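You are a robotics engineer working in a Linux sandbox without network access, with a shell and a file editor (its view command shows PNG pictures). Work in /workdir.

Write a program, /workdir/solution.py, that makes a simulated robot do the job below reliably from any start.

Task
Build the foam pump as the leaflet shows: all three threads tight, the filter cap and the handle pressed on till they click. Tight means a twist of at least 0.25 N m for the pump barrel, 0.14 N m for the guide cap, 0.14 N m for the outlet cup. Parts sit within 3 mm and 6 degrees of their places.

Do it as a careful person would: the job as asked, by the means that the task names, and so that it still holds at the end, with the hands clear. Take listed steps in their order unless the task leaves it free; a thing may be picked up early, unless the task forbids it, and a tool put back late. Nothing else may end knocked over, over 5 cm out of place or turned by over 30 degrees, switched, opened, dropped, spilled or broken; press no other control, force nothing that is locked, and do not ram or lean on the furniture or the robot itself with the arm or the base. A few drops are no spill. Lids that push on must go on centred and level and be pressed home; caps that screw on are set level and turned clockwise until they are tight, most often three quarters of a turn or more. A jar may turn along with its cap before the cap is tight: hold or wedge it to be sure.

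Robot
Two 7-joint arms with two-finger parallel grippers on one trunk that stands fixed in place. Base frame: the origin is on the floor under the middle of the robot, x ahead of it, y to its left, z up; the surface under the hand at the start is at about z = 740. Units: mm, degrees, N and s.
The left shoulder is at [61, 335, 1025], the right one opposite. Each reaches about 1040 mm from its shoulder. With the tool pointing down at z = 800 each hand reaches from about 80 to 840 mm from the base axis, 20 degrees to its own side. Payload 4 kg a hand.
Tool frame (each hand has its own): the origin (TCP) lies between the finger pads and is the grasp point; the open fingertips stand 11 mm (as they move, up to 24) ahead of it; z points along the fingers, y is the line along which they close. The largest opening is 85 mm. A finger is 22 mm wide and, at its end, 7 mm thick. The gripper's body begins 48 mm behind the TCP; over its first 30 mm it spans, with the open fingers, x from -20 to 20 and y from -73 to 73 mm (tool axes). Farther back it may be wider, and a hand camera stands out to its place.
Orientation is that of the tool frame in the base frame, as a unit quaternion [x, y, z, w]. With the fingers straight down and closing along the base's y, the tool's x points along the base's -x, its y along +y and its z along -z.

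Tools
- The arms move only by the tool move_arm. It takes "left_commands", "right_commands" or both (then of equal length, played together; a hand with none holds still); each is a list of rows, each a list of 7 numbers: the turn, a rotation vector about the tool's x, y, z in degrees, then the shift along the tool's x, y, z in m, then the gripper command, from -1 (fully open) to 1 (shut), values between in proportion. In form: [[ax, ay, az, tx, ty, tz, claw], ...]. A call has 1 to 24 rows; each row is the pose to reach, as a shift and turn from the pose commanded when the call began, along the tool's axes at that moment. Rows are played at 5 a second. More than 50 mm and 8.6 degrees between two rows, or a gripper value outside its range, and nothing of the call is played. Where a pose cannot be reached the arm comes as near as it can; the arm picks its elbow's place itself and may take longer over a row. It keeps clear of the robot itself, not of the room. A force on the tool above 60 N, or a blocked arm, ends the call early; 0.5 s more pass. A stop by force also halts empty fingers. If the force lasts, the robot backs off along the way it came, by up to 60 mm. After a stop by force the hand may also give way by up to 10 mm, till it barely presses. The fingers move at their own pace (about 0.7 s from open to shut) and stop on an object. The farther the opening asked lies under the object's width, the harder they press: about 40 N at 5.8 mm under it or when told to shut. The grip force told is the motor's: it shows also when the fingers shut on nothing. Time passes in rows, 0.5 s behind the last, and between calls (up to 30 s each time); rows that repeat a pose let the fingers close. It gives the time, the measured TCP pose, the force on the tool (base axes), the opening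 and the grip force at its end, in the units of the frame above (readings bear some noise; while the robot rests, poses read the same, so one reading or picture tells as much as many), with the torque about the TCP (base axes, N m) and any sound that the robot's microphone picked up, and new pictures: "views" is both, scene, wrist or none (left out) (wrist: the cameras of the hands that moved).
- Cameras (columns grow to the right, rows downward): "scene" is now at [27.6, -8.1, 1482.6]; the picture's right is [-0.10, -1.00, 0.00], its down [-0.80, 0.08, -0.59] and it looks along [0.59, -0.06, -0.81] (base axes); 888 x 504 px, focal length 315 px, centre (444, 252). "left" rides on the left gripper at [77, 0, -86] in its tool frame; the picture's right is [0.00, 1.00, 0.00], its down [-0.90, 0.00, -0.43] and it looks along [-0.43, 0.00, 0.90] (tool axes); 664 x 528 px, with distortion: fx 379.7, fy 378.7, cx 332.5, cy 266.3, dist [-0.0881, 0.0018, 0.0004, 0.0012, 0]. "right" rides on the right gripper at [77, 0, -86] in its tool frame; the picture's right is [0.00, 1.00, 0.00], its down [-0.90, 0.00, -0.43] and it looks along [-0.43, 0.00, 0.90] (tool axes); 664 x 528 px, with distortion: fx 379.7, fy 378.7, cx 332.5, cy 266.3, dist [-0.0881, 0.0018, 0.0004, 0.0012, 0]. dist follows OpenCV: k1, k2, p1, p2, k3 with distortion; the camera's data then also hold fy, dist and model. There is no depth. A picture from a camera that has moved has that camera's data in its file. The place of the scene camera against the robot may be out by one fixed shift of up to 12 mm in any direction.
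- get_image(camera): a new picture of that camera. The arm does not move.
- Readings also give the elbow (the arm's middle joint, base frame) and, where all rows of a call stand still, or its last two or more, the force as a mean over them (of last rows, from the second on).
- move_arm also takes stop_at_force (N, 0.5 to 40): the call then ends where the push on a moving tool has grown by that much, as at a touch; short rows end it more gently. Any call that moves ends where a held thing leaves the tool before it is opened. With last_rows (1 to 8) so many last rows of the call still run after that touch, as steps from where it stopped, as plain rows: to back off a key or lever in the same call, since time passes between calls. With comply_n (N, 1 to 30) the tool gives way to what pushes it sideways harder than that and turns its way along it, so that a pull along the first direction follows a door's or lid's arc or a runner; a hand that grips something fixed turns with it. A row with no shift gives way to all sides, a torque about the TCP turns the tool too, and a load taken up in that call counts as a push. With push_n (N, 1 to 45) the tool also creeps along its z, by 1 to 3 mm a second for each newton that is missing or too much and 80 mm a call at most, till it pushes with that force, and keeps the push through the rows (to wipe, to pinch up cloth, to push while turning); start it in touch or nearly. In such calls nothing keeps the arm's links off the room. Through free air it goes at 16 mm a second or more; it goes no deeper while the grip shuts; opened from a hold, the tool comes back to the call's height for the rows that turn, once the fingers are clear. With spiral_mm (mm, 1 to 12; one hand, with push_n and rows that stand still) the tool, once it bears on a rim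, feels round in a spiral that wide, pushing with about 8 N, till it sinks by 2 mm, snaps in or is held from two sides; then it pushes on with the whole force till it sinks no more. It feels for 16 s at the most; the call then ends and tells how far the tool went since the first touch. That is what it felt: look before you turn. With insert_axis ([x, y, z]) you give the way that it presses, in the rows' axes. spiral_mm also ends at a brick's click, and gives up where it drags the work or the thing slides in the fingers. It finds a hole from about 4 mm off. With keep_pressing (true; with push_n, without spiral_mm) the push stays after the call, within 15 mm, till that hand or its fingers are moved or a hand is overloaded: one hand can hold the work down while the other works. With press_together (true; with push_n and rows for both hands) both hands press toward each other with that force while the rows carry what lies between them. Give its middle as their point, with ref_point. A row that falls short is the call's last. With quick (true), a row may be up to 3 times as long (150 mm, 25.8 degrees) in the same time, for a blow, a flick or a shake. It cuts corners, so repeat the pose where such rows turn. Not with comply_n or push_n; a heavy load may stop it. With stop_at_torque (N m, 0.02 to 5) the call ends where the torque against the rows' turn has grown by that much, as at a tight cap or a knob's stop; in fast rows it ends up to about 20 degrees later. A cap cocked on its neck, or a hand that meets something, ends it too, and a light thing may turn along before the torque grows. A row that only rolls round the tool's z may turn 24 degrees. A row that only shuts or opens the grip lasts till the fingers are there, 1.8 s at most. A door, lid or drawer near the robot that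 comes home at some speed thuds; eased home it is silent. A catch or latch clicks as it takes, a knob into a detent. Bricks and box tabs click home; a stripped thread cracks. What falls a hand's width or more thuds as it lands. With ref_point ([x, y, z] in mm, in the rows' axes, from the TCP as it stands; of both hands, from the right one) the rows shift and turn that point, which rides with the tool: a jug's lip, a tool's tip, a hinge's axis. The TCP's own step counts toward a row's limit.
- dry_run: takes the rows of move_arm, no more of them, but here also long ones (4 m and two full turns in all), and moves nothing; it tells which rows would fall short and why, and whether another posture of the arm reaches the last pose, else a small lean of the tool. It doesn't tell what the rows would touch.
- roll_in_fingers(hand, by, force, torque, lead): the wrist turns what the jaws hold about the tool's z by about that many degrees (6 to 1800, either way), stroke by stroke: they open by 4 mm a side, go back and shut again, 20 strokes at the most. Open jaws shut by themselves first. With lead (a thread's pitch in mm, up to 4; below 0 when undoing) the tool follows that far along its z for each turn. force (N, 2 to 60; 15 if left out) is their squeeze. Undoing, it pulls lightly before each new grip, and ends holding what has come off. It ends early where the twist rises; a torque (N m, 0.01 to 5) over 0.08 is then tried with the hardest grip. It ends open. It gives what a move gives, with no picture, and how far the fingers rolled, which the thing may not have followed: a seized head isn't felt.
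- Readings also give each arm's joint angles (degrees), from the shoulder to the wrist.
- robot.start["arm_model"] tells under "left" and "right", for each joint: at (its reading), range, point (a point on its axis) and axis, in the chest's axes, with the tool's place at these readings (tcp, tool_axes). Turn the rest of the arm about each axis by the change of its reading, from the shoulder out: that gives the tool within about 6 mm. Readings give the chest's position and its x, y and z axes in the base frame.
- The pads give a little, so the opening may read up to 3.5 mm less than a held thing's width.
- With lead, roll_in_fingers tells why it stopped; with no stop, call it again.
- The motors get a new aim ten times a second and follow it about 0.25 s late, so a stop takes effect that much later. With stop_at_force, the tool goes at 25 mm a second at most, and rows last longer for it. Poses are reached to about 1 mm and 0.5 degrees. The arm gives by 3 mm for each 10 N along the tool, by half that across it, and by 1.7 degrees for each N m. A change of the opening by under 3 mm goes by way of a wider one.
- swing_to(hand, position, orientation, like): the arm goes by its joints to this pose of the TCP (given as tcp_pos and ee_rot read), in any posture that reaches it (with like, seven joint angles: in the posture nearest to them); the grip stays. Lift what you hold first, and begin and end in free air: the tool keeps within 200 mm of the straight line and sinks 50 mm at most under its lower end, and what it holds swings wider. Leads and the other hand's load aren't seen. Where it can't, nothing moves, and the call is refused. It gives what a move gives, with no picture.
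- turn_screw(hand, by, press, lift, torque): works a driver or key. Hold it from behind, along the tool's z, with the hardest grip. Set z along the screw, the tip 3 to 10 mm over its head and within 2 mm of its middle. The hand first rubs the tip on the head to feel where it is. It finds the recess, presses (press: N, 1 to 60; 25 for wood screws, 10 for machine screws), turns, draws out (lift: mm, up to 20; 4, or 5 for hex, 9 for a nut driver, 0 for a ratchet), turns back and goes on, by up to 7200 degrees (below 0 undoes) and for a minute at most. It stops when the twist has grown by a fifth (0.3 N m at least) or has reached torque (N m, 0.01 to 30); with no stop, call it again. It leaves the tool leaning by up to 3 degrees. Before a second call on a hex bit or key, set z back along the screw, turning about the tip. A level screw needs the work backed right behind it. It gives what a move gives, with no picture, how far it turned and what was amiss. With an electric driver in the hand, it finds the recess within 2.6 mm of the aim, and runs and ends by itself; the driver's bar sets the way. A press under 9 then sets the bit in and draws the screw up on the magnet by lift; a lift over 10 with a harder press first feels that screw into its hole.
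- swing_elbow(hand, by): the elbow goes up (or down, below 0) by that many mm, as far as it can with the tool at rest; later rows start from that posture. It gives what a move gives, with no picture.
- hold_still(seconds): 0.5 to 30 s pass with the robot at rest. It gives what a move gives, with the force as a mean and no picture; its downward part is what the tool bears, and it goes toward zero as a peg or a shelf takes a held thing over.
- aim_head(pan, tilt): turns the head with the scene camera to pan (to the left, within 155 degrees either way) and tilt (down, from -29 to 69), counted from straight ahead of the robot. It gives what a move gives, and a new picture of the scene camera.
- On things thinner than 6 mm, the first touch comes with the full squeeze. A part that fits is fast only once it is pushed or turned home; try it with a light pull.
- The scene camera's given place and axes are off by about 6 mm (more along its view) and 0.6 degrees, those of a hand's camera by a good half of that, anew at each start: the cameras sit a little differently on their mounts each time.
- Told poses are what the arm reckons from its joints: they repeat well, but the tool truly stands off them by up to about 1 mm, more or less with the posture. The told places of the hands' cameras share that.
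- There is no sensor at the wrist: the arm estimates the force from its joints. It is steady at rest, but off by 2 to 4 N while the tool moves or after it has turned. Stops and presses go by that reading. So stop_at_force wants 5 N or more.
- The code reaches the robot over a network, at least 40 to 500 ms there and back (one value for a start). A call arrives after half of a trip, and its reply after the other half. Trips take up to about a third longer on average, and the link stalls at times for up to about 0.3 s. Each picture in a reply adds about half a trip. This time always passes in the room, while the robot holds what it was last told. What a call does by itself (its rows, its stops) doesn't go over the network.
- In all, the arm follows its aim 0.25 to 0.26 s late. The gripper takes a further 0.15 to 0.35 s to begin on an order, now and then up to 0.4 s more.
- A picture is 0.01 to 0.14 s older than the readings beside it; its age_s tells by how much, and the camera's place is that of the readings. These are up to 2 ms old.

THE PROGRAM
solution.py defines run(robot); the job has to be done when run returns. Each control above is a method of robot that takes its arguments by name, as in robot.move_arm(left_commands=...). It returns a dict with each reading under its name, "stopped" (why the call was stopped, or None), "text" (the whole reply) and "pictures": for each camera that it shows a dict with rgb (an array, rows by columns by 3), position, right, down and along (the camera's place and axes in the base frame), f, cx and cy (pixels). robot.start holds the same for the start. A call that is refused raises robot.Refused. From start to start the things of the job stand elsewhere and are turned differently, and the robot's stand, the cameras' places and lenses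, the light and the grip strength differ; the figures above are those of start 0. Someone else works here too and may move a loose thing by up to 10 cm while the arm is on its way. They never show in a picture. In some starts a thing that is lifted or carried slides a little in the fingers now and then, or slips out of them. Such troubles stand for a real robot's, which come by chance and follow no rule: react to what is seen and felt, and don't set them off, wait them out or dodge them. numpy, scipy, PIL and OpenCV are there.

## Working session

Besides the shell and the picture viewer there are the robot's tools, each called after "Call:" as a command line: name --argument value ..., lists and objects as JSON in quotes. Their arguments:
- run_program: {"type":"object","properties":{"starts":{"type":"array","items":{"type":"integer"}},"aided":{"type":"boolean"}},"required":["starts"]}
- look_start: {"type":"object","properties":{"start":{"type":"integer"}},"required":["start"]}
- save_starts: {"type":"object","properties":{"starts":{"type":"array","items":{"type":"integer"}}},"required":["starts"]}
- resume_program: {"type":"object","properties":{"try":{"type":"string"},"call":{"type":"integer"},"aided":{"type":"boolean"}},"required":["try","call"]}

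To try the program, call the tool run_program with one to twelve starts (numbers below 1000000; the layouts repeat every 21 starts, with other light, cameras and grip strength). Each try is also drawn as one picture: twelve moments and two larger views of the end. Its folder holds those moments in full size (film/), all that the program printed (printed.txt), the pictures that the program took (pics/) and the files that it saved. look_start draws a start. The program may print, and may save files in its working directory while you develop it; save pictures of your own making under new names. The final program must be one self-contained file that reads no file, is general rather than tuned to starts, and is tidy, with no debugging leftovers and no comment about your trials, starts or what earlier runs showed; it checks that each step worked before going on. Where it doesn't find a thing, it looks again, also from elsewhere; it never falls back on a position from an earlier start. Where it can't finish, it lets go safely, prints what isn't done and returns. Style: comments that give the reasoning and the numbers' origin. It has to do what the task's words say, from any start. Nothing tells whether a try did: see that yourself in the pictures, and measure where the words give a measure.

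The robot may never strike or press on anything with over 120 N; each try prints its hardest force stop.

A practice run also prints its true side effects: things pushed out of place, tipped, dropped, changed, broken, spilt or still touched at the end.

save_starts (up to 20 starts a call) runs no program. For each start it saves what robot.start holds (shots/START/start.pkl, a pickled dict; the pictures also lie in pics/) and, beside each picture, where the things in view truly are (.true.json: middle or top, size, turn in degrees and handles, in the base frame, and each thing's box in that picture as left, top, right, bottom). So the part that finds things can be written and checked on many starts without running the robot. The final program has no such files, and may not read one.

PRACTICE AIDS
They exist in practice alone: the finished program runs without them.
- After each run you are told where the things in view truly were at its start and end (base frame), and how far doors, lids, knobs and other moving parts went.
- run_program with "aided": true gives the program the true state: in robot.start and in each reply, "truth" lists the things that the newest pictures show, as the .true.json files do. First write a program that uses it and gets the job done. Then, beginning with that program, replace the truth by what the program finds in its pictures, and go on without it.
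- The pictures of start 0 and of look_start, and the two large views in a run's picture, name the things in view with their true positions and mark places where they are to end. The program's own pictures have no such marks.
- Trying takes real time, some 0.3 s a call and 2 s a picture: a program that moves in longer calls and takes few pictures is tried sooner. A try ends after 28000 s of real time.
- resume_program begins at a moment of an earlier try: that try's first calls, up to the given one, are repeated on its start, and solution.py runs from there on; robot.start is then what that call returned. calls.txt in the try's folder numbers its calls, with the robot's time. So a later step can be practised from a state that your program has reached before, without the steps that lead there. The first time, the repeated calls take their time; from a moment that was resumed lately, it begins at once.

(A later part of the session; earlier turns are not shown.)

```bash
cd /workdir/dev; cat p5_bench.py p6_plan.py
```

```text
# --------------------------------------------------------------------------------- the bench

class Bench:
    """What is known of the things on the table, and the hands' ways over them."""

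    def __init__(self, robot):
        self.robot, self.arms = robot, [Arm(robot, "left"), Arm(robot, "right")]
        self.parts = leaflet_steps()
        self.table, self.base, self.board, self.leaflet = TABLE, None, None, []
        self.parked = set()

    def pump(self):
        """The base with all that is fitted to it."""
        return placed(BASE, self.base) + [(part.kind.shape, part.at) for part in self.parts if part.fitted]

    def obstacles(self, but=None):
        fixtures = [placed(solid, at) for solid, at in ((BASE, self.base), (BOARD, self.board)) if at is not None]
        parts = [(part.kind.shape, part.at) for part in self.parts
                 if part.at is not None and part is not getattr(but, "itself", None)]
        return sum(fixtures, []) + parts + self.leaflet

    def floor(self, points):
        """The height of the surface under each point."""
        heights = np.full(len(points), self.table)
        for block, at, top in ((PLATE, self.base, PLATE_TOP), (PLANK, self.board, BOARD_TOP)):
            if at is not None:
                heights[block.gap(carry(inverse(at), points) * (1, 1, 0)) <= 0] += top
        return heights

    def above(self, arm, tool, least=0):
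        """The pose, raised till the hand and its load are 12 mm off all that is known, and that
        much over the table."""
        cloud, obstacles = arm.cloud(), self.obstacles(arm.held)
        lift = max(self.table + least - carry(tool, cloud)[:, 2].min(), 0)
        while lift < 300 and gap(obstacles, carry(arm.within_reach(shifted(tool, UP * lift)), cloud)) < 12:
            lift += 6
        return shifted(tool, UP * lift)

    def travel(self, arm, tool):
        """Up, across and down, with the other arm out of the way. An empty hand crosses above the
        tallest part, wherever that may have been put meanwhile. A load is carried low, from where
        a fall does least harm: just over the height of the small parts, and up over what is known."""
        for other in self.arms:
            if other is not arm and other not in self.parked:
                self.park(other)
        self.parked.discard(arm)
        near = length(tool[:2, 3] - arm.aim[:2, 3]) < 70 and length(arm.angles(tool) - arm.angles(arm.aim)) < 20
        least = 0 if near else FILTER_CAP.shape.height + 5 if arm.held else PISTON.shape.height + 20
        way = [arm.aim] + arm.between(arm.aim, tool)
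        heights = maximum_filter1d([self.above(arm, waypoint, least)[2, 3] for waypoint in way], 3)
        way = [shifted(waypoint, UP * (z - waypoint[2, 3])) for waypoint, z in zip(way, heights)]
        # The arm runs a row behind, so the two corners are repeated or they would be cut.
        arm.glide(way[0], *way, way[-1], tool)

    def park(self, arm):
        """High up at the near corner of the table."""
        others = set(self.parked)
        self.parked = set(self.arms)
        self.travel(arm, pose((380, 520 * arm.side, self.table + 360), attitude(50 * arm.side)))
        self.parked = others | {arm}

    def move_base(self, frame):
        for part in self.parts:
            if part.seated:
                part.at = frame @ inverse(self.base) @ part.at
        self.base = frame


# ----------------------------------------------------------------------------- finding things

# Parts give an evidence of 0.6 to 0.85. From afar, other things and shadows may give up to 0.5;
# from near by, where the place is known, the bare table gives under 0.2.
SIGHTED, PRESENT = 0.5, 0.38


def level_frame(at):
    """An upright frame at a thing's foot, its x towards where the thing leans."""
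    return pose(at[:3, 3], turn(heading(at[:3, 2])))


class Finder(Bench):
    def patches(self, views, colour, coat, ways, others, room, anywhere=False):
        """Poses, in any of these ways and with that much room, at which the colour fills a coat of
        points: on the table, or anywhere also on the plate and the board. The best filled come first."""
        field = spots(4)
        flat = field.reshape(-1, 3)
        flat[:, 2] = self.floor(flat)
        standing = [(shape, at) for shape, at in others if shape not in (PLATE, PLANK)]
        free = (gaps(standing, flat + 8 * UP) > room) & (anywhere | (flat[:, 2] == self.table))
        seen = [free & view.sees(flat + 8 * UP, others) for view in views]
        coat = coat[np.linspace(0, len(coat) - 1, 23).astype(int)]
        found = []
        for way in ways:
            way = shifted(way, -carry(way, coat).mean(axis=0) * (1, 1, 0))
            share = np.zeros(len(flat))
            for view, visible in zip(views, seen):
                share[visible] += sample(view.colour(colour), view.project(flat[visible, None] + carry(way, coat))).mean(axis=1)
            share = cv2.GaussianBlur((share / np.maximum(sum(seen), 1)).reshape(field.shape[:2]), (0, 0), 0.7)
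            peaks = np.flatnonzero((share == maximum_filter(share, 5)) & (share > 0.08))
            peaks = peaks[np.argsort(-share.flat[peaks])][:max(3, 20 // len(ways))]
            found += [(share.flat[i], shifted(way, flat[i])) for i in peaks]
        return [at for _, at in sorted(found, key=lambda entry: -entry[0])]

    def judge(self, views, kind, guesses, others, hue=1.0):
        """The best of the guesses at a part's pose, and the evidence for it; hue is the share that
        depends on its colour. From afar the cameras disagree by up to 10 mm, so each view shifts a
        guess for itself, and the nearer counts more."""
        shifts, tried = grid(11, 1.2), []
        for guess in guesses:
            skin = carry(guess, kind.shape.skin(8))
            weights = np.array([view.sees(skin, others).mean() / view.pixel_size(skin[0]) ** 2 for view in views])
            useful = np.flatnonzero(weights > weights.max() / 8)
            fits = [best_frame([view], kind.solid, [guess], shifts, others, favour=1 - hue + hue * tint(view, kind, guess, others, shifts))
                    for view in (views[i] for i in useful)]
            if fits:
                # A quarter of a part seen from 400 mm weighs 0.2; less than that is too little to go by.
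                weights = weights[useful] / max(weights[useful].sum(), 0.2)
                tried.append((weights @ [score for _, score in fits], weights, useful, [at for at, _ in fits]))
        best = (0, None)
        for _, weights, useful, poses in sorted(tried, key=lambda entry: -entry[0])[:12]:
            scores = weights * [evidence(views[i], kind, at, others) * (1 - hue + hue * tint(views[i], kind, at, others)[0])
                                for i, at in zip(useful, poses)]
            best = max(best, (scores.sum(), poses[scores.argmax()]), key=lambda entry: entry[0])
        return best

    def sight(self, views, part):
        """Place a part at the best of the patches of its colour, if it shows there. One that fell
        may lie in any way, or sit in its seat or askew on it."""
        if part.kind is SEAL and not part.fell and self.sight_board(views, part):
            return True
        kind, others = part.kind, self.obstacles(part)
        ways = kind.ways() if part.fell else [pose()]
        guesses = self.patches(views, kind.colour, kind.coat, ways, others, min(kind.width / 2, 12) - 3, part.fell)
        found = [self.judge(views, kind, guesses[:120], others)]
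        if part.fell:
            leans = [turn(yaw, tilt) for tilt in (10, 22) for yaw in range(0, 360, 45)] + [np.eye(3)]
            guesses = [part.seat(self.base) @ pose(UP * lift, lean)
                       for lift in np.linspace(part.slack, part.rise + 4, 4) for lean in leans]
            found.append(self.judge(views, kind, guesses, others, hue=0.2))
        score, at = max(found, key=lambda entry: entry[0])
        note("sight", kind.name, score, at, [entry[0] * 100 for entry in found], part=part)
        part.at = at if score > SIGHTED else None
        return part.at is not None

    def sight_board(self, views, seal):
        """Find the seal at the rails' height, and the board under it."""
        before, self.board = self.board, None
        others = self.obstacles(seal)
        score, at = self.judge(views, SEAL, self.patches(views, SEAL.colour, SEAL.coat, [pose(UP * RAIL_TOP)], others, 25), others)
        self.board = before
        if score < SIGHTED:
            return False
        frames = turned(shifted(at, -UP * RAIL_TOP), range(0, 360, 2))
        view = min(views, key=lambda view: view.pixel_size(at[:3, 3]) / (view.sees(carry(at, SEAL.coat), others).mean() + 0.01))
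        board, fit = best_frame([view], BOARD, frames, grid(4.5, 1.5), others + placed(SEAL.solid, at))
        note("sight", SEAL.name, score, at, fit, part=seal)
        if fit < 0.27:
            return False
        self.board, seal.at = board, shifted(pose(board[:3, 3]), UP * RAIL_TOP)
        return True

    def sight_base(self, views):
        """Find the slate plate round the middle station, then its yaw, then which end is which."""
        others, station, found = self.leaflet, [(STATIONS[MIDDLE], pose())], []
        guesses = self.patches(views, "slate", Turned.circle(42, PLATE_TOP, 5)[0], [pose()], others, 40, anywhere=True)
        for view in views:
            centres = [best_frame([view], station, [pose((*guess[:2, 3], self.table))], grid(30, 1.5), others) for guess in guesses]
            for centre, score in sorted(centres, key=lambda entry: -entry[1])[:2]:
                frame, _ = best_frame([view], BASE, turned(centre, range(0, 360, 3)), grid(2, 2), others, blur=1)
                for frame in turned(frame, (0, 180)):
                    frame, fit = refine([view], BASE, frame, [3, 3, 0, 0, 0, 3], others)
                    whole = view.sees(carry(frame, PLATE.edges(None, 5)[0] + 3 * UP), others).mean()
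                    found.append((fit * min(whole / 0.8, 1), frame))
        fit, frame = max(found, key=lambda entry: entry[0], default=(0, None))
        note("sight base", fit, frame)
        if fit < 0.42:
            return False
        self.move_base(frame)
        return True

    def lookouts(self, near, arms):
        """Arms and poses to look from: over a thing's last place from two sides, then all over the
        table. The camera sees best what is 40 mm beyond the TCP."""
        places = [(x, y) for y in (390, 130, -130, -390) for x in (450, 720)]
        stops = [(near[:2], 35), (near[:2], 125)] if near is not None else []
        stops += [(place, wound) for wound in (35, 150) for place in places]
        for (x, y), wound in stops:
            point = np.array([x, y, self.table + 230])
            arm = min(arms, key=lambda arm: length(arm.shoulder - point))
            axes = attitude(max(arm.side * arm.bearing(point) + wound, -40) * arm.side)
            yield arm, self.above(arm, pose(point + 40 * axes[:, 0], axes))

    def look_round(self, sight, near, arms):
        """Look from one place after another till sight, given the latest views, succeeds."""
        views = []
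        for arm, tool in self.lookouts(near, arms):
            if arm.held is None:
                arm.opening = OPEN
            self.travel(arm, tool)
            views.append(arm.look())
            views[-1].own += arm.load()
            if sight(views[-3:]):
                return True
        return False

    def find(self, part):
        return self.look_round(lambda views: self.sight(views, part), part.last, self.arms)

    def measure(self, part, view):
        """Place a part that lies within 14 mm of where it is thought to be. False if it is not there."""
        kind, others, shifts, found = part.kind, self.obstacles(part), grid(14, 0.8), []
        # After a fall it may lean on something, and from afar its two ends look alike.
        free = [2, 2, 1, 2, 2, 3] if part.fell else [2, 2, 0, 0, 0, 0]
        for at in [part.at] + [kind.flipped(part.at)] * (part.fell and not kind.either_way):
            middle = pose(carry(at, UP * kind.shape.height / 2), level_frame(at)[:3, :3])
            solid = placed(kind.solid, inverse(middle) @ at)
            frames = turned(middle, steps(15, 3) if askew(at) else [0])
            # Its shadow has an outline too, so its colour counts, but little: the hand may shade it.
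            frame, _ = best_frame([view], solid, frames, shifts, others, favour=0.8 + 0.2 * tint(view, kind, at, others, shifts))
            frame, fit = refine([view], solid, frame, free, others)
            found.append((evidence(view, kind, frame @ solid[0][1], others), fit, frame @ solid[0][1]))
        score, fit, at = max(found, key=lambda entry: entry[0])
        note("measure", kind.name, score, at, part=part, fit=fit, view=view, solid=placed(kind.solid, at), others=others)
        if score < PRESENT:
            return False
        part.at = at
        return True

    def measure_base(self, view, others, height=0.0):
        """Place the base, and with it all that is fitted, if it is within 8 mm of its last place."""
        solid = placed(self.pump(), inverse(self.base))
        frame, _ = best_frame([view], solid, turned(self.base, steps(4.5, 1.5)), grid(8, 1), others)
        frame, fit = refine([view], solid, frame, [2, 2, height, 0, 0, 1.5], others)
        note("base", frame, fit=fit, view=view, solid=placed(solid, frame), others=others)
        if fit < 0.35:
            return False
        self.move_base(frame)
        return True

    def missed(self, view, but):
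        """The loose parts that a view should show in full, and does not."""
        gone = []
        for part in self.parts:
            if part.at is not None and part is not but and not part.seated:
                others = self.obstacles(part)
                if view.sees(carry(part.at, part.kind.shape.skin(8)), others).mean() > 0.95:
                    _, score = best_frame([view], part.kind.solid, [part.at], grid(14, 1), others)
                    note("neighbour", part.kind.name, score, quiet=score > 0.35)
                    gone += [part] * (score < 0.25)
        return gone

    def survey(self):
        """Calibrate the hands' cameras and find everything, from high above."""
        for arm in self.arms:
            arm.shots = [(arm.reply["pictures"][arm.name], arm.at)]
            arm.swing(pose((420, 260 * arm.side, self.table + 390), attitude(5 * arm.side)))
        views = []
        for arm in self.arms:
            for tool in (arm.aim, pose((600, 280 * arm.side, self.table + 360), attitude(15 * arm.side, -15))):
                arm.glide(tool)
                arm.look()
                arm.shots.append((arm.reply["pictures"][arm.name], arm.at))
            self.park(arm)
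            arm.camera, fit = calibrate([picture for picture, _ in arm.shots], arm.camera)
            note("calibrate", arm.name, fit)
            views += [View(picture, at @ arm.camera, placed(hand_solid(OPEN), at)) for picture, at in arm.shots]
        picture = self.robot.get_image(camera="scene")["pictures"]["scene"]
        self.sight_leaflet(View(picture, told_pose(picture)), views)
        if not (self.sight_base(views) or self.look_round(self.sight_base, None, self.arms)):
            raise Trouble("the base is nowhere to be seen")
        # From near by, the base's size in the picture tells the table's height.
        arm, tool = next(self.lookouts(self.base[:3, 3], self.arms))
        self.travel(arm, shifted(tool, -60 * UP))
        if self.measure_base(arm.look(), [], height=3):
            self.table = self.base[2, 3]
        # What is found cannot be taken for something else, so the plainest parts come first.
        for part in sorted(self.parts, key=lambda part: (part.kind in (PISTON, FILTER), -part.kind.shape.radius)):
            self.sight(views, part)
        for part in self.parts:
            if part.at is None:
                self.find(part)

    def sight_leaflet(self, scene, views):
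        frames = turned(pose((850, 0, self.table)), steps(24, 4))
        frame, score = best_frame([scene], SHEET, frames, grid(300, 7), blur=2)
        frame, _ = best_frame([scene] + views, SHEET, turned(frame, steps(4, 1)), grid(30, 2), blur=1)
        note("leaflet", score, frame)
        self.leaflet = placed(LEAFLET, frame)


# --------------------------------------------------------------------------------- the grips

ROOM = 18  # the fingers come down this much wider than the part
TILTS = (0, -10, 10, -19, 19, -27, 30, -35, 45, 55, 70)  # beyond -35 the camera would meet the table


def lowest_corner(tool, opening):
    """The height of the fingertips' lowest corner."""
    return carry(tool, np.array([[x, 0, finger_tip(opening)] for x in (-11, 11)]))[:, 2].min()


def holds(kind, tilt):
    """Poses of a part in the tool frame with the tool tilted against its axis, the firmest first.
    The hold's middle may move towards a corner of the pads, to keep that corner off something."""
    axes = attitude(0, tilt)
    places = sorted(itertools.product((0, -4, 4, -7, 7), np.arange(kind.depth, 1.4, -1.0)),
                    key=lambda place: 0.4 * abs(place[0]) - place[1])
    return [inverse(pose(UP * kind.grip - axes @ (across, 0, finger_tip(kind.width) - depth), axes))
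            for across, depth in places]


def tool_for(foot, yaw, lie, hold):
    """The tool's pose, at this yaw, that puts the held part's foot there with its axis tilted by lie."""
    return pose(foot, turn(yaw, lie)) @ inverse(hold)


class Plan:
    """A way to move a part: the arm, the tool's pose for the grip, and how the part is put down.
    No foot stands for its seat."""

    def __init__(self, arm, grasp, yaw, foot=None, lie=0):
        self.arm, self.grasp, self.yaw, self.foot, self.lie = arm, grasp, yaw, foot, lie


class Planner(Finder):
    def clear(self, tool, opening, obstacles):
        """Whether the hand is free of the table and all things, also on the last of its way down."""
        cloud = carry(tool, hand_cloud(round(opening)))
        return cloud[:, 2].min() > self.table and gap(obstacles, np.vstack([cloud, cloud + 25 * UP])) > 3.5

    def grasps(self, part, arms):
        """(cost, arm, yaw, the tool's tilt, the part's in the same sense) of each way to come at a
        part, the easiest first. After a failure another side is preferred."""
        if askew(part.at):
            ways = [(heading(part.at[:3, 2]) + back, sense * slant(part.at)) for back, sense in ((0, 1), (180, -1))]
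        else:
            ways = [(yaw, 180 * round(slant(part.at) / 180)) for yaw in range(0, 360, 15)]
        found, liked = [], 30 + 50 * (part.failures % 3)
        for arm, (yaw, lie), tilt in itertools.product(arms, ways, TILTS):
            tool = pose(carry(part.at, UP * part.kind.grip), attitude(yaw, tilt))
            tool = tool @ pose(UP * (part.kind.depth - finger_tip(part.kind.width)))
            if arm.reaches(tool) and arm.reaches(shifted(tool, 40 * UP)):
                cost = abs(tilt) + arm.stretch(tool) / 25 + abs(arm.side * arm.angles(tool)[0] - liked) / 25
                found.append((cost, arm, yaw, tilt, lie))
        return sorted(found, key=lambda grasp: grasp[0])

    def grasp_pose(self, part, yaw, tilt, lie, obstacles, rest=None):
        """The tool's pose and the hold of a grasp that is free, and that keeps the fingertips off
        the table also with the part set down in rest."""
        kind, floor = part.kind, self.floor(part.at[None, :3, 3])[0]
        options = [(tool_for(part.at[:3, 3], yaw, lie, hold), hold) for hold in holds(kind, tilt - lie)
                   if rest is None or lowest_corner(rest @ inverse(hold), kind.width) > 0.9]
        for tool, hold in [option for option in options if lowest_corner(option[0], kind.width) > floor + 0.9][:8]:
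            if (self.clear(tool, kind.width + ROOM, obstacles)
                    and gap(obstacles, carry(tool, hand_cloud(round(kind.width)))) > 1.5
                    and gap(placed(kind.solid, part.at), carry(tool, hand_cloud(round(kind.width + ROOM)))) > 3):
                return tool, hold
        return None, None

    def yaw_at(self, arm, part, hold, near, foot=None, lie=0):
        """A yaw at which the arm reaches that place, else the part's seat, with the hand clear."""
        obstacles, options = self.obstacles(part), []
        rise, rim = (part.rise + 21, part.rim + 4) if foot is None else (30, 0)
        for yaw in arm.side * np.arange(-45, 275, 15):
            tool = tool_for(part.seat(self.base)[:3, 3] if foot is None else foot, yaw, lie, hold)
            if arm.reaches(tool) and arm.reaches(shifted(tool, rise * UP)):
                options.append((abs(yaw - near) / 15 + max(arm.stretch(tool) - 600, 0) / 15, yaw, tool))
        for _, yaw, tool in sorted(options, key=lambda option: option[0]):
            lift = max(self.table + rim - lowest_corner(tool, part.kind.width), 0)
            if self.clear(shifted(tool, lift * UP), part.kind.width + 12, obstacles):
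                return yaw
        return None

    def plan_fit(self, part, arms):
        """Straight into the seat. The part goes in upright also from a tilted tool, which reaches
        farther; the seal is too flat to be held so."""
        limit = 0 if part.kind is SEAL else 30 if part.kind is MARBLE else 19
        obstacles, hopeless = self.obstacles(part), set()
        for _, arm, yaw, tilt, lie in self.grasps(part, arms):
            if abs(lie) > 25 or abs(tilt - lie) > limit or (arm, tilt) in hopeless:
                continue
            tool, hold = self.grasp_pose(part, yaw, tilt, lie, obstacles)
            if tool is not None:
                there = self.yaw_at(arm, part, hold, arm.angles(tool)[0])
                if there is not None:
                    return Plan(arm, tool, there)
                hopeless.add((arm, tilt))
        return None

    def free_spots(self, part, room):
        """Bare places on the table, those first that lie on the part's way to the base."""
        places = np.array([(x, y, self.table) for x in range(340, 761, 30) for y in range(-420, 421, 30)], float)
        bare = gaps(self.obstacles(part), places + 8 * UP)
        way = length(places - part.at[:3, 3]) + 1.2 * length(places - self.base[:3, 3]) - 4 * np.minimum(bare, room + 60)
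        return [places[i] for i in way.argsort() if bare[i] > room]

    def plan_stand(self, part, arms):
        """To a free spot, upright and where an arm can take it on to its seat. The tool can turn a
        part by about 100 degrees, so one that is upside down is first laid on its side."""
        kind, obstacles = part.kind, self.obstacles(part)
        side = min(kind.shape.rests(), key=lambda rest: abs(slant(rest) - 90))
        places = self.free_spots(part, kind.shape.radius + 45)[:60]
        useful = functools.cache(lambda i: self.plan_fit(part.moved_to(pose(places[i])), self.arms) is not None)
        for rest in [pose()] + [side] * (slant(part.at) > 110):
            options = []
            for (cost, arm, yaw, tilt, lie), sense in itertools.product(self.grasps(part, arms), (1, -1)):
                after = (tilt - lie + sense * slant(rest) + 180) % 360 - 180
                if -38 < after < 76 and (sense == 1 or askew(rest)):
                    options.append((cost + abs(after) / 2, arm, yaw, tilt, lie, sense * slant(rest)))
            hopeless = set()
            for _, arm, yaw, tilt, lie, after in sorted(options, key=lambda option: option[0]):
                if (arm, tilt, lie, after) in hopeless:
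                    continue
                tool, hold = self.grasp_pose(part, yaw, tilt, lie, obstacles, pose(rest[:3, 3], turn(0, after)))
                if tool is None:
                    continue
                for i, place in enumerate(places):
                    there = self.yaw_at(arm, part, hold, arm.angles(tool)[0], place + rest[:3, 3], after)
                    if there is not None and useful(i):
                        return Plan(arm, tool, there, place + rest[:3, 3], after)
                hopeless.add((arm, tilt, lie, after))
        return None

    def plan(self, part, arms):
        plan = self.plan_fit(part, arms) or self.plan_stand(part, arms)
        if plan is None:
            part.lose(part.at[:3, 3], fell=True)
            raise Trouble("no hand can get at it where it seems to be")
        return plan
```

```bash
cd /workdir/dev; cat p7_steps.py; cat hook.py
```

```text
# ----------------------------------------------------------------------------------- the job

class Job(Planner):
    def vantage(self, arm, tool, solid):
        """From where to look at what the tool is to take: the fingertips 20 mm over its top, and
        the camera nearly above it, so that a doubt about the height hardly moves it sideways."""
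        arm.opening = OPEN
        top = max(carry(at, shape.skin(5))[:, 2].max() for shape, at in solid)
        rise = max(top + 20 - lowest_corner(tool, OPEN), 45)
        return self.above(arm, shifted(tool, UP * rise - 30 * tool[:3, 0] * (1, 1, 0)))

    def pick(self, part):
        """Look at a part from near by, and grip it."""
        kind, plan = part.kind, self.plan(part, self.arms)
        arm = plan.arm
        self.travel(arm, self.vantage(arm, plan.grasp, placed(kind.solid, part.at)))
        view = arm.look()
        if not self.measure(part, view):
            part.lose(part.at[:3, 3])
            raise Trouble("it is not where it was")
        for other in self.missed(view, part):
            other.lose(other.at[:3, 3])
            raise Trouble(f"the {other.kind.name} near it has been moved")
        plan = self.plan(part, [arm])
        note("plan", kind.name, arm.name, arm.angles(plan.grasp), plan.yaw, plan.foot, plan.lie)
        arm.opening = kind.width + ROOM
        top = carry(part.at, kind.shape.skin(5))[:, 2].max()
        over = shifted(plan.grasp, UP * (top + 4 - lowest_corner(plan.grasp, kind.width)))
        self.travel(arm, over)
        arm.settle(arm.within_reach(over))
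        if not arm.play(arm.between(arm.aim, plan.grasp) + [plan.grasp], stop_at_force=9):
            arm.glide(shifted(arm.aim, 30 * UP))
            raise Trouble("the fingers met something")
        arm.settle(plan.grasp)
        # 9 mm under its width is past the full squeeze.
        arm.grip(max(kind.width - 9, 0))
        note("grip", kind.name, arm.width, arm.reply[arm.name + "_gripper_force"], arm.reply[arm.name + "_wrist_force"])
        if abs(arm.width - kind.width + 1) > 3.5:
            arm.grip(kind.width + ROOM)
            arm.glide(over)
            part.lose(part.at[:3, 3], fell=True)
            raise Trouble("the fingers did not close on it")
        # The pads centre it and lay its axis between them.
        hold = inverse(arm.at) @ part.at
        lie = np.degrees(np.arctan2(hold[0, 2], hold[2, 2]))
        arm.hold = pose(carry(hold, UP * kind.grip) * (1, 0, 1), turn(0, lie)) @ pose(-UP * kind.grip)
        arm.held, part.seated = part, False
        for each in self.arms:
            each.snapped = False
        return plan

    def measure_hold(self, arm, view):
        """See how the part sits in the fingers. A shift along the line of sight hardly shows, so it
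        is taken to have slid only if that fits the picture clearly better."""
        kind = arm.held.kind
        grip = arm.at @ pose(carry(arm.hold, UP * kind.grip))
        solid = placed(kind.solid, inverse(grip) @ arm.at @ arm.hold)
        firm, fit = refine([view], solid, grip, [0.3, 0.3, 0.5, 0, 0.2, 0])
        frames = [grip @ pose(rotation=turn(0, tilt)) for tilt in steps(0 if kind is MARBLE else 21, 3)]
        slid, _ = best_frame([view], solid, frames, grid(14, 0.8, grip[:3, 0], grip[:3, 2]))
        slid, better = refine([view], solid, slid, [2, 0.3, 2, 0, 2, 0])
        off, ray = inverse(grip) @ slid, unit(carry(inverse(grip), view.eye))
        moved = length(np.cross(off[:3, 3], ray)) > 1.5 or slant(off) > 5
        frame = slid if moved and better > fit + 0.1 else firm
        note("hold", kind.name, inverse(grip) @ firm, inverse(grip) @ slid, better, arm=arm, at=frame @ solid[0][1], fit=fit, view=view, solid=placed(solid, frame))
        arm.hold = inverse(arm.at) @ frame @ solid[0][1]

    def check_base(self, arm, view, others):
        """Place the base from this view, or else look for it."""
        if not self.measure_base(view, others):
            if not self.look_round(self.sight_base, self.base[:3, 3], [arm] if arm.held else self.arms):
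                raise Trouble("the base is nowhere to be seen")
            raise Trouble("the base is not where it was")

    def insert(self, arm, part, yaw):
        """Take the held part into its seat and let it go."""
        kind = part.kind
        # The hand stops a little beyond the seat, so that the load does not hide it from the camera.
        tool = tool_for(part.seat(self.base)[:3, 3], yaw, 0, arm.hold)
        beyond = -(kind.shape.radius + 20) * unit(tool[:3, 0] * (1, 1, 0))
        self.travel(arm, self.above(arm, shifted(tool, beyond + UP * (part.rise + 14))))
        view = arm.look()
        self.measure_hold(arm, view)
        self.check_base(arm, view, arm.load())
        yaw = self.yaw_at(arm, part, arm.hold, yaw)
        if yaw is None:
            raise Trouble("it cannot be taken to its seat as it is held")
        tool = tool_for(part.seat(self.base)[:3, 3], yaw, 0, arm.hold)
        # Where the fingers cannot follow it down, it is let go just over the rim.
        short = max(self.table + part.rim + 1.2 - lowest_corner(tool, kind.width), 0)
        entry = shifted(tool, UP * max(part.rise + 4, short))
        self.travel(arm, entry)
        arm.settle(entry)
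        bottom = shifted(tool, UP * (short or -1.5))
        arm.feel_down(bottom)
        note("insert", kind.name, short, (arm.at - tool)[:3, 3], arm.reply[arm.name + "_wrist_force"], arm.reply.get("heard"), arm=arm)
        if (arm.at - tool)[2, 3] > max(short, part.slack) + 3.5:
            arm.glide(shifted(arm.aim, UP * (entry - arm.aim)[2, 3]))
            raise Trouble("it does not go in")
        self.let_go(arm, 12)
        part.at, part.seated, part.fell = shifted(part.seat(self.base), UP * part.slack), True, False

    def let_go(self, arm, room):
        width, arm.held = arm.held.kind.width, None
        arm.grip(width + room)

    def set_down(self, arm, part, foot, yaw, lie):
        """Put the held part on the table, having looked how it sits in the fingers."""
        tool = tool_for(foot, yaw, lie, arm.hold)
        self.travel(arm, self.above(arm, shifted(tool, 20 * UP)))
        self.measure_hold(arm, arm.look())
        tool = tool_for(foot, yaw, lie, arm.hold)
        self.travel(arm, shifted(tool, 8 * UP))
        arm.feel_down(shifted(tool, -UP))
        part.at = pose(foot, turn(yaw, lie))
        self.let_go(arm, ROOM)
        self.rise(arm, part)

    def rise(self, arm, part):
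        """Draw the open fingers straight up off a part."""
        top = carry(part.at, part.kind.shape.skin(5))[:, 2].max()
        arm.glide(shifted(arm.aim, UP * max(top + 10 - lowest_corner(arm.aim, arm.opening), 5)))

    def move(self, part):
        """Take a part to its seat, or to a place from where that can be done."""
        plan = self.pick(part)
        arm = plan.arm
        if plan.foot is not None:
            return self.set_down(arm, part, plan.foot, plan.yaw, plan.lie)
        for _ in range(3):
            try:
                self.insert(arm, part, plan.yaw)
                return self.rise(arm, part)
            except Trouble as trouble:
                if arm.held is None:
                    raise
                print(f"{part.kind.name}: {trouble}")
        raise Trouble("it is put down for a new grip")

    def put_away(self, arm):
        """Stand the held part on a free spot, or else put it back as it was."""
        part, near = arm.held, arm.angles(arm.at)[0]
        for place in self.free_spots(part, part.kind.shape.radius + 45)[:60]:
            yaw = self.yaw_at(arm, part, arm.hold, near, place)
            if yaw is not None:
                return self.set_down(arm, part, place, yaw, 0)
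        yaw = heading(part.at[:3, 2]) if askew(part.at) else near
        sense = 1 if arm.reaches(tool_for(part.at[:3, 3], yaw, slant(part.at), arm.hold)) else -1
        self.set_down(arm, part, part.at[:3, 3], yaw + 90 * (1 - sense), sense * slant(part.at))

    def over_seat(self, part, height, tilts=(0,)):
        """The nearer arm, and its pose with the fingers' ends at that height over a part's foot."""
        point = carry(part.at, UP * height)
        arm = min(self.arms, key=lambda arm: length(arm.shoulder - point))
        yaw = arm.bearing(point) + arm.side * (55 + 50 * (part.failures % 3))
        tools = [pose(point, attitude(yaw, tilt)) for tilt in tilts]
        return arm, next((tool for tool in tools if arm.reaches(tool)), tools[-1])

    def inspect(self, part):
        """Look at a part on its seat. Returns how far above its home it is."""
        kind = part.kind
        arm = min(self.arms, key=lambda arm: (arm in self.parked, length(arm.at[:3, 3] - part.at[:3, 3])))
        tool = pose(part.at[:3, 3], attitude(arm.angles(arm.aim)[0]))
        self.travel(arm, self.vantage(arm, tool, placed(kind.solid, part.at) + [
            (shape, at) for shape, at in self.pump() if length((at - part.at)[:2, 3]) < 10 and shape is not PLATE]))
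        view = arm.look()
        self.check_base(arm, view, placed(kind.solid, part.at))
        seat, others = part.seat(self.base), self.obstacles(part)
        frames = [shifted(seat, UP * lift) for lift in np.arange(-1, part.rise + 5, 3)]
        at, _ = best_frame([view], kind.solid, frames, steps(1.5, 0.25)[:, None] * UP, others)
        at, fit = refine([view], kind.solid, at, [0.4, 0.4, 1, 0, 0, 0], others)
        score, height = evidence(view, kind, at, others), (at - seat)[2, 3]
        note("inspect", kind.name, score, (at - seat)[:3, 3], part=part, fit=fit, view=view, solid=placed(kind.solid, at), others=others)
        if score < PRESENT or height > part.slack + 3.5:
            part.lose(seat[:3, 3], fell=True)
            raise Trouble("it does not sit in its seat")
        part.at = shifted(seat, UP * np.clip(height, 0, part.slack))
        return height

    def press(self, part):
        """Press a part's middle with the shut fingers, harder and harder, till it clicks. The tool
        gives way sideways meanwhile, or it would shove the light base about."""
        arm, tips = self.over_seat(part, part.kind.shape.height, tilts=(0, -10, -19))
        tool = tips @ pose(-UP * finger_tip(0))
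        arm.opening = 0
        self.travel(arm, shifted(tool, 14 * UP))
        arm.settle(arm.within_reach(shifted(tool, 8 * UP)))
        arm.feel_down(shifted(tool, -4 * UP))
        arm.snapped = any(each.snapped for each in self.arms)
        for push in (14, 20, 30):
            arm.play([arm.aim] * 10, push_n=push, comply_n=1.5, insert_axis=(-UP @ arm.aim[:3, :3]).tolist())
            note("press", push, (arm.at - tool)[:3, 3], arm.reply[arm.name + "_wrist_force"], arm.reply.get("heard"), part=part)
            if arm.snapped:
                break
        arm.glide(shifted(arm.aim, 35 * UP))
        if not arm.snapped:
            raise Trouble("it does not click")

    def screw(self, part):
        """Run a part down its thread with a light twist, then tighten it."""
        kind = part.kind
        arm, tips = self.over_seat(part, kind.grip - kind.depth + (part.slack - (part.at - part.seat(self.base))[2, 3]) / 2)
        tool = tips @ pose(-UP * finger_tip(kind.width))
        arm.opening = kind.width + ROOM
        over = shifted(tool, UP * (kind.shape.height - kind.grip + kind.depth + 4))
        self.travel(arm, over)
        arm.settle(arm.within_reach(over))
        if not arm.play(arm.between(arm.aim, tool) + [tool], stop_at_force=9):
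            arm.glide(over)
            raise Trouble("the fingers met something")

        def roll(by, torque):
            # The hand wanders by a millimetre or two in a call, so it is centred again for each.
            arm.settle(pose((*tool[:2, 3], arm.at[2, 3]), attitude(arm.angles(arm.at)[0])))
            rolled, stopped = arm.roll(by, torque)
            note("roll", kind.name, by, torque, rolled, stopped, (arm.at - tool)[:3, 3], part=part)
            return rolled, stopped

        try:
            # A call ends after about a minute, which is some 800 degrees.
            if not any(roll(1200, 0.1)[1] for _ in range(3)):
                part.seated = False
                raise Trouble("its thread does not take")
            # The wrist's reading of the twist is rough, so well over the least is asked. Weak fingers
            # may slip before that, or the base turn along: hence the short strokes, and a second aim.
            if not any(roll(18, torque)[1] for torque in [part.twist + 0.14] * 2 + [part.twist + 0.07] * 2):
                raise Trouble("it does not get tight")
        finally:
            arm.grip(kind.width + ROOM)
            self.rise(arm, part)
            # Rolling may leave the wrist wound either way. The swing can sink by 50 mm.
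            high = arm.within_reach(pose((*tool[:2, 3], self.table + 340), attitude(arm.angles(tool)[0])))
            arm.glide(pose(high[:3, 3], attitude(arm.angles(arm.aim)[0])))
            arm.swing(high)

    def fasten(self, part):
        """Make a seated part fast, and see that it is home."""
        height = self.inspect(part)
        if part.twist or part.clicks:
            (self.screw if part.twist else self.press)(part)
            height = self.inspect(part)
        if height > 3.5:
            part.seated = False
            raise Trouble(f"it stands {height:.0f} mm too high")
        part.at, part.fitted = part.seat(self.base), True

    def advance(self, part):
        """One more step with a part, from whatever state it is in."""
        for arm in self.arms:
            if arm.held:
                self.put_away(arm)
        for other in self.parts:
            if other.at is None and (other is part or other.last is not None):
                found, other.last = self.find(other), None
                if other is part and not found:
                    part.fell = True
                    raise Trouble("it is nowhere to be seen")
        off = inverse(part.seat(self.base)) @ part.at
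        if part.fell and length(off[:2, 3]) < 3 and off[2, 3] < part.slack + 3 and slant(part.at) < 6:
            part.seated, part.fell = True, False
        if not part.seated:
            self.move(part)
        if part.seated:
            self.fasten(part)

    def build(self):
        self.survey()
        for part in self.parts:
            for _ in range(12):
                note("step", part.kind.name, job=self)
                try:
                    self.advance(part)
                except (Trouble, self.robot.Refused) as trouble:
                    print(f"{part.kind.name}: {trouble}")
                    part.failures += 1
                if part.fitted:
                    break
            else:
                raise Trouble(f"the {part.kind.name} could not be fitted")

    def finish(self):
        """Put down what is held and take the hands away."""
        for arm in self.arms:
            try:
                if arm.held:
                    self.put_away(arm)
                if arm not in self.parked:
                    self.park(arm)
            except (Trouble, self.robot.Refused) as trouble:
                print(f"The {arm.name} hand stays where it is: {trouble}")


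def run(robot):
    job = Job(robot)
    try:
        job.build()
    except (Trouble, robot.Refused) as trouble:
        print(f"Given up: {trouble}.")
    job.finish()
    missing = [part.kind.name for part in job.parts if not part.fitted]
    print("Not fitted: " + ", ".join(missing) if missing else "The pump is built.")


# ======================= development hook (not part of the final program) =======================
import pickle, time, base64, zlib
np.set_printoptions(suppress=True, precision=1, linewidth=220)
DEV = dict(calls=0, log=[], tiles=[], clock=0, truth=[], text=[])


def overlay(view, solid, others=(), size=200, label='', pad=14):
    P, D = view.outline(solid, others, spacing=3)
    uv = view.project(P if len(P) else np.array([at[:3, 3] for _, at in solid]))
    c = (uv.min(0) + uv.max(0)) / 2; h = max((uv.max(0) - uv.min(0)).max() / 2 + pad, 45); s = size / (2 * h)
    M = np.array([[s, 0, size / 2 - s * c[0]], [0, s, size / 2 - s * c[1]]])
    im = cv2.warpAffine((255 * (view.rgb / 255) ** .75).astype(np.uint8), M, (size, size), flags=cv2.INTER_CUBIC)
    for p in (uv - c) * s + size / 2: cv2.circle(im, (int(p[0] * 8), int(p[1] * 8)), 4, (255, 0, 255), -1, cv2.LINE_AA, 3)
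    im = np.ascontiguousarray(im[::-1, ::-1]); cv2.putText(im, label, (3, 14), 0, .45, (255, 255, 0)); return im


def snapshot(job):
    return copy.deepcopy(dict(table=job.table, base=job.base, board=job.board,
                parts=[{k: getattr(p, k) for k in ('at', 'last', 'fell', 'seated', 'fitted', 'failures')} for p in job.parts],
                leaflet=[(s.low, s.high, at) for s, at in job.leaflet], parked=[a.name for a in job.parked],
                arms=[dict(camera=a.camera, aim=a.aim, opening=a.opening, hold=a.hold, shoulder=a.shoulder, snapped=a.snapped, at=a.at, width=a.width,
                           held=job.parts.index(a.held) if a.held else None) for a in job.arms]))


def restore(job, st):
    job.table, job.base, job.board = st['table'], st['base'], st['board']
    job.leaflet = [(Block(a, b), at) for a, b, at in st['leaflet']]
    for p, d in zip(job.parts, st['parts']): p.__dict__.update(d)
    for a, d in zip(job.arms, st['arms']):
        a.__dict__.update(d); a.held = None if d['held'] is None else job.parts[d['held']]
    job.parked = {a for a in job.arms if a.name in st['parked']}


def fmt(v):
    if isinstance(v, np.ndarray) and v.shape == (4, 4):
        return f'{v[:3, 3]}' + (f'/{slant(v):.0f}@{heading(v[:3, 2]):.0f}' if slant(v) > .5 else f'y{heading(v[:3, 0]):.0f}')
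    return f'{v:.2f}' if isinstance(v, float) else str(np.asarray(v)) if isinstance(v, list) else str(v)


def note(tag, *values, fit=None, view=None, solid=None, others=(), job=None, part=None, arm=None, at=None, quiet=False):
    text = ' '.join(fmt(v) for v in values) + (f' fit={fit:.2f}' if fit is not None else '')
    if arm is not None and arm.held: part, at = arm.held, arm.at @ arm.hold if at is None else at
    elif part is not None:
        at = next((v for v in values if isinstance(v, np.ndarray) and v.shape == (4, 4)), solid[0][1] if solid else part.at)
    if part is not None and at is not None:
        mid = carry(at, UP * part.kind.shape.height / 2)
        c = [t for t in DEV['truth'] if t['name'] == part.kind.name]
        if c:
            t = min(c, key=lambda t: length(t['centre'] - mid)); text += f" ERR {mid - t['centre']} z{t['foot_top_z'][0]:.0f} t{t['tilt']} y{t['yaw']:.0f}"
    if not quiet: DEV['text'].append(f"[{DEV['calls']}|{DEV['clock']:.0f}s] {tag} {text}")
    if view is not None and solid:
        DEV['tiles'].append(overlay(view, solid, others, label=f"{DEV['calls']} {tag} {fit:.2f}"))
    DEV['log'].append(dict(note=tag, call=DEV['calls'], state=snapshot(DEV['job']) if 'job' in DEV else None, values=text, raw=values, at=at))


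_print = print
def print(*a, **k):
    line = f"[{DEV['calls']}|{DEV['clock']:.0f}s] !! " + ' '.join(map(str, a)); DEV['text'].append(line); _print(line[:160])


class Proxy:
    def __init__(self, robot):
        self._r, self.start, self.Refused = robot, robot.start, robot.Refused
        self.keep('start', {}, robot.start)

    def keep(self, name, kw, reply):
        r = dict(reply)
        r['pictures'] = {k: {**p, 'rgb': cv2.imencode('.png', p['rgb'])[1]} for k, p in (reply.get('pictures') or {}).items()}
        DEV['log'].append(dict(name=name, kw=kw, reply=r, call=DEV['calls']))
        DEV['clock'] = reply.get('clock', DEV['clock'])
        if reply.get('heard'): DEV['text'].append(f"[{DEV['calls']}] heard {reply['heard']}")
        if reply.get('truth'):
            names = {t['name'] for t in reply['truth']}
            DEV['truth'] = list(reply['truth']) + [t for t in DEV['truth'] if t['name'] not in names]

    def __getattr__(self, name):
        def call(**kw):
            DEV['calls'] += 1
            reply = getattr(self._r, name)(**kw)
            self.keep(name, kw, reply)
            return reply
        return call


_run, _init = run, Job.__init__
def init(self, robot):
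    _init(self, robot); DEV['job'] = self
    if RESUME:
        restore(self, DEV['st']); self.survey = lambda: None
        for a in self.arms: a.read(robot.start)
    if 'experiment' in globals(): self.build = lambda: experiment(self, robot)
Job.__init__ = init


def run(robot):
    import traceback
    robot = Proxy(robot)
    try:
        if RESUME:
            st = DEV['st'] = pickle.loads(zlib.decompress(base64.b64decode(RESUME)))
            DEV['calls'] = st['call']
            fake = dict(rgb=None, position=[0, 0, 0], right=[1, 0, 0], down=[0, 1, 0], along=[0, 0, 1])
            robot.start = {'chest position': [0, 0, 1025], **robot.start, 'pictures': dict(left=fake, right=fake)}
        _run(robot)
    except Exception:
        DEV['text'].append(traceback.format_exc()); _print(traceback.format_exc()[-700:])
    finally:
        pickle.dump(DEV['log'], open('log.pkl', 'wb'))
        open('notes.txt', 'w').write('\n'.join(DEV['text']) + '\n')
        tiles = DEV['tiles']
        for k in range(0, len(tiles), 40):
            t = tiles[k:k + 40]; t += [t[0] * 0] * (-len(t) % 8)
            cv2.imwrite(f'tiles{k // 40}.png', np.vstack([np.hstack(t[i:i + 8]) for i in range(0, len(t), 8)])[..., ::-1])
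        _print('cpu', round(time.process_time()))
```

```bash
cd /workdir/runs; grep -n "!!" 019*/notes.txt; echo; awk -F'[][|]' '$2>=160 && $2<=200' 019_start12/notes.txt | cut -c1-210
```

```text
019_start12/notes.txt:105:[170|510s] !! pump barrel: it slipped out of the fingers
019_start12/notes.txt:166:[281|990s] !! The pump is built.
019_start20/notes.txt:164:[298|1076s] !! The pump is built.
019_start3/notes.txt:46:[67|158s] !! valve cage: it is not where it was
019_start3/notes.txt:175:[313|976s] !! The pump is built.
019_start7/notes.txt:88:[139|337s] !! outlet cup: it is not where it was
019_start7/notes.txt:148:[260|900s] !! rubber buffer: it does not go in
019_start7/notes.txt:167:[290|960s] !! The pump is built.

[160|487s] base [605.6  -1.  740. ]y-90 fit=0.62
[160|487s] inspect outlet cup 0.60 [-0.2 -0.   1.4] fit=0.58 ERR [ 0.4 -1.   0.6] z773 t0 y67
[160|487s] step pump barrel
[163|497s] measure pump barrel 0.78 [779.1 256.8 740. ]y0 fit=0.63 ERR [ 0.1 -0.2  0.5] z740 t0 y179
[163|497s] plan pump barrel left [ 30. -10.   0.] 30 None 0
[169|508s] grip pump barrel 49.90 18.00 [ 0.7 -1.1  0.9]
[170|510s] !! pump barrel: it slipped out of the fingers
[170|510s] step pump barrel
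[172|513s] sight pump barrel 0.80 [773.7 260.6 740. ]y0 [80.  0.] ERR [-0.3 -0.4  0.5] z740 t0 y177
[174|521s] measure pump barrel 0.75 [773.9 261.  738.6]y-0 fit=0.69 ERR [ 0.2  0.1 -0.9] z740 t0 y177
[174|521s] plan pump barrel left [ 60. -10.  -0.] 60 None 0
[178|530s] grip pump barrel 50.90 22.00 [-0.3  0.9 -0.4]
[181|538s] hold pump barrel [ 0.1 -0.   0.3]y0 [ 0.2 -0.   0.2]y0 0.57 fit=0.57 ERR [ 0.7 -0.5 -1.7] z814 t0 y177
[181|538s] base [605.3  -0.8 740. ]y-90 fit=0.65
[183|545s] insert pump barrel 0 [0.3 0.4 4.5] [ 0.  -1.1 -0.7] None ERR [ 0.5 -0.4 -1.3] z778 t0 y177
[187|552s] base [604.9  -0.3 740. ]y-90 fit=0.63
[187|552s] inspect pump barrel 0.65 [ 0.1 -0.   4.3] fit=0.71 ERR [-0.  -0.3 -1.5] z778 t0 y177
[191|631s] roll pump barrel 1200 0.10 980.00 False [ 1.2 -0.7 -4. ] ERR [-0.1 -0.3  3.5] z773 t0 y-82
[193|657s] roll pump barrel 1200 0.10 92.00 True [ 0.4 -0.7 -4.3] ERR [-0.1 -0.3  4.5] z772 t0 y177
[195|671s] roll pump barrel 18 0.39 1.00 True [ 0.7 -0.8 -4.1] ERR [-0.1 -0.3  4.5] z772 t0 y170
```

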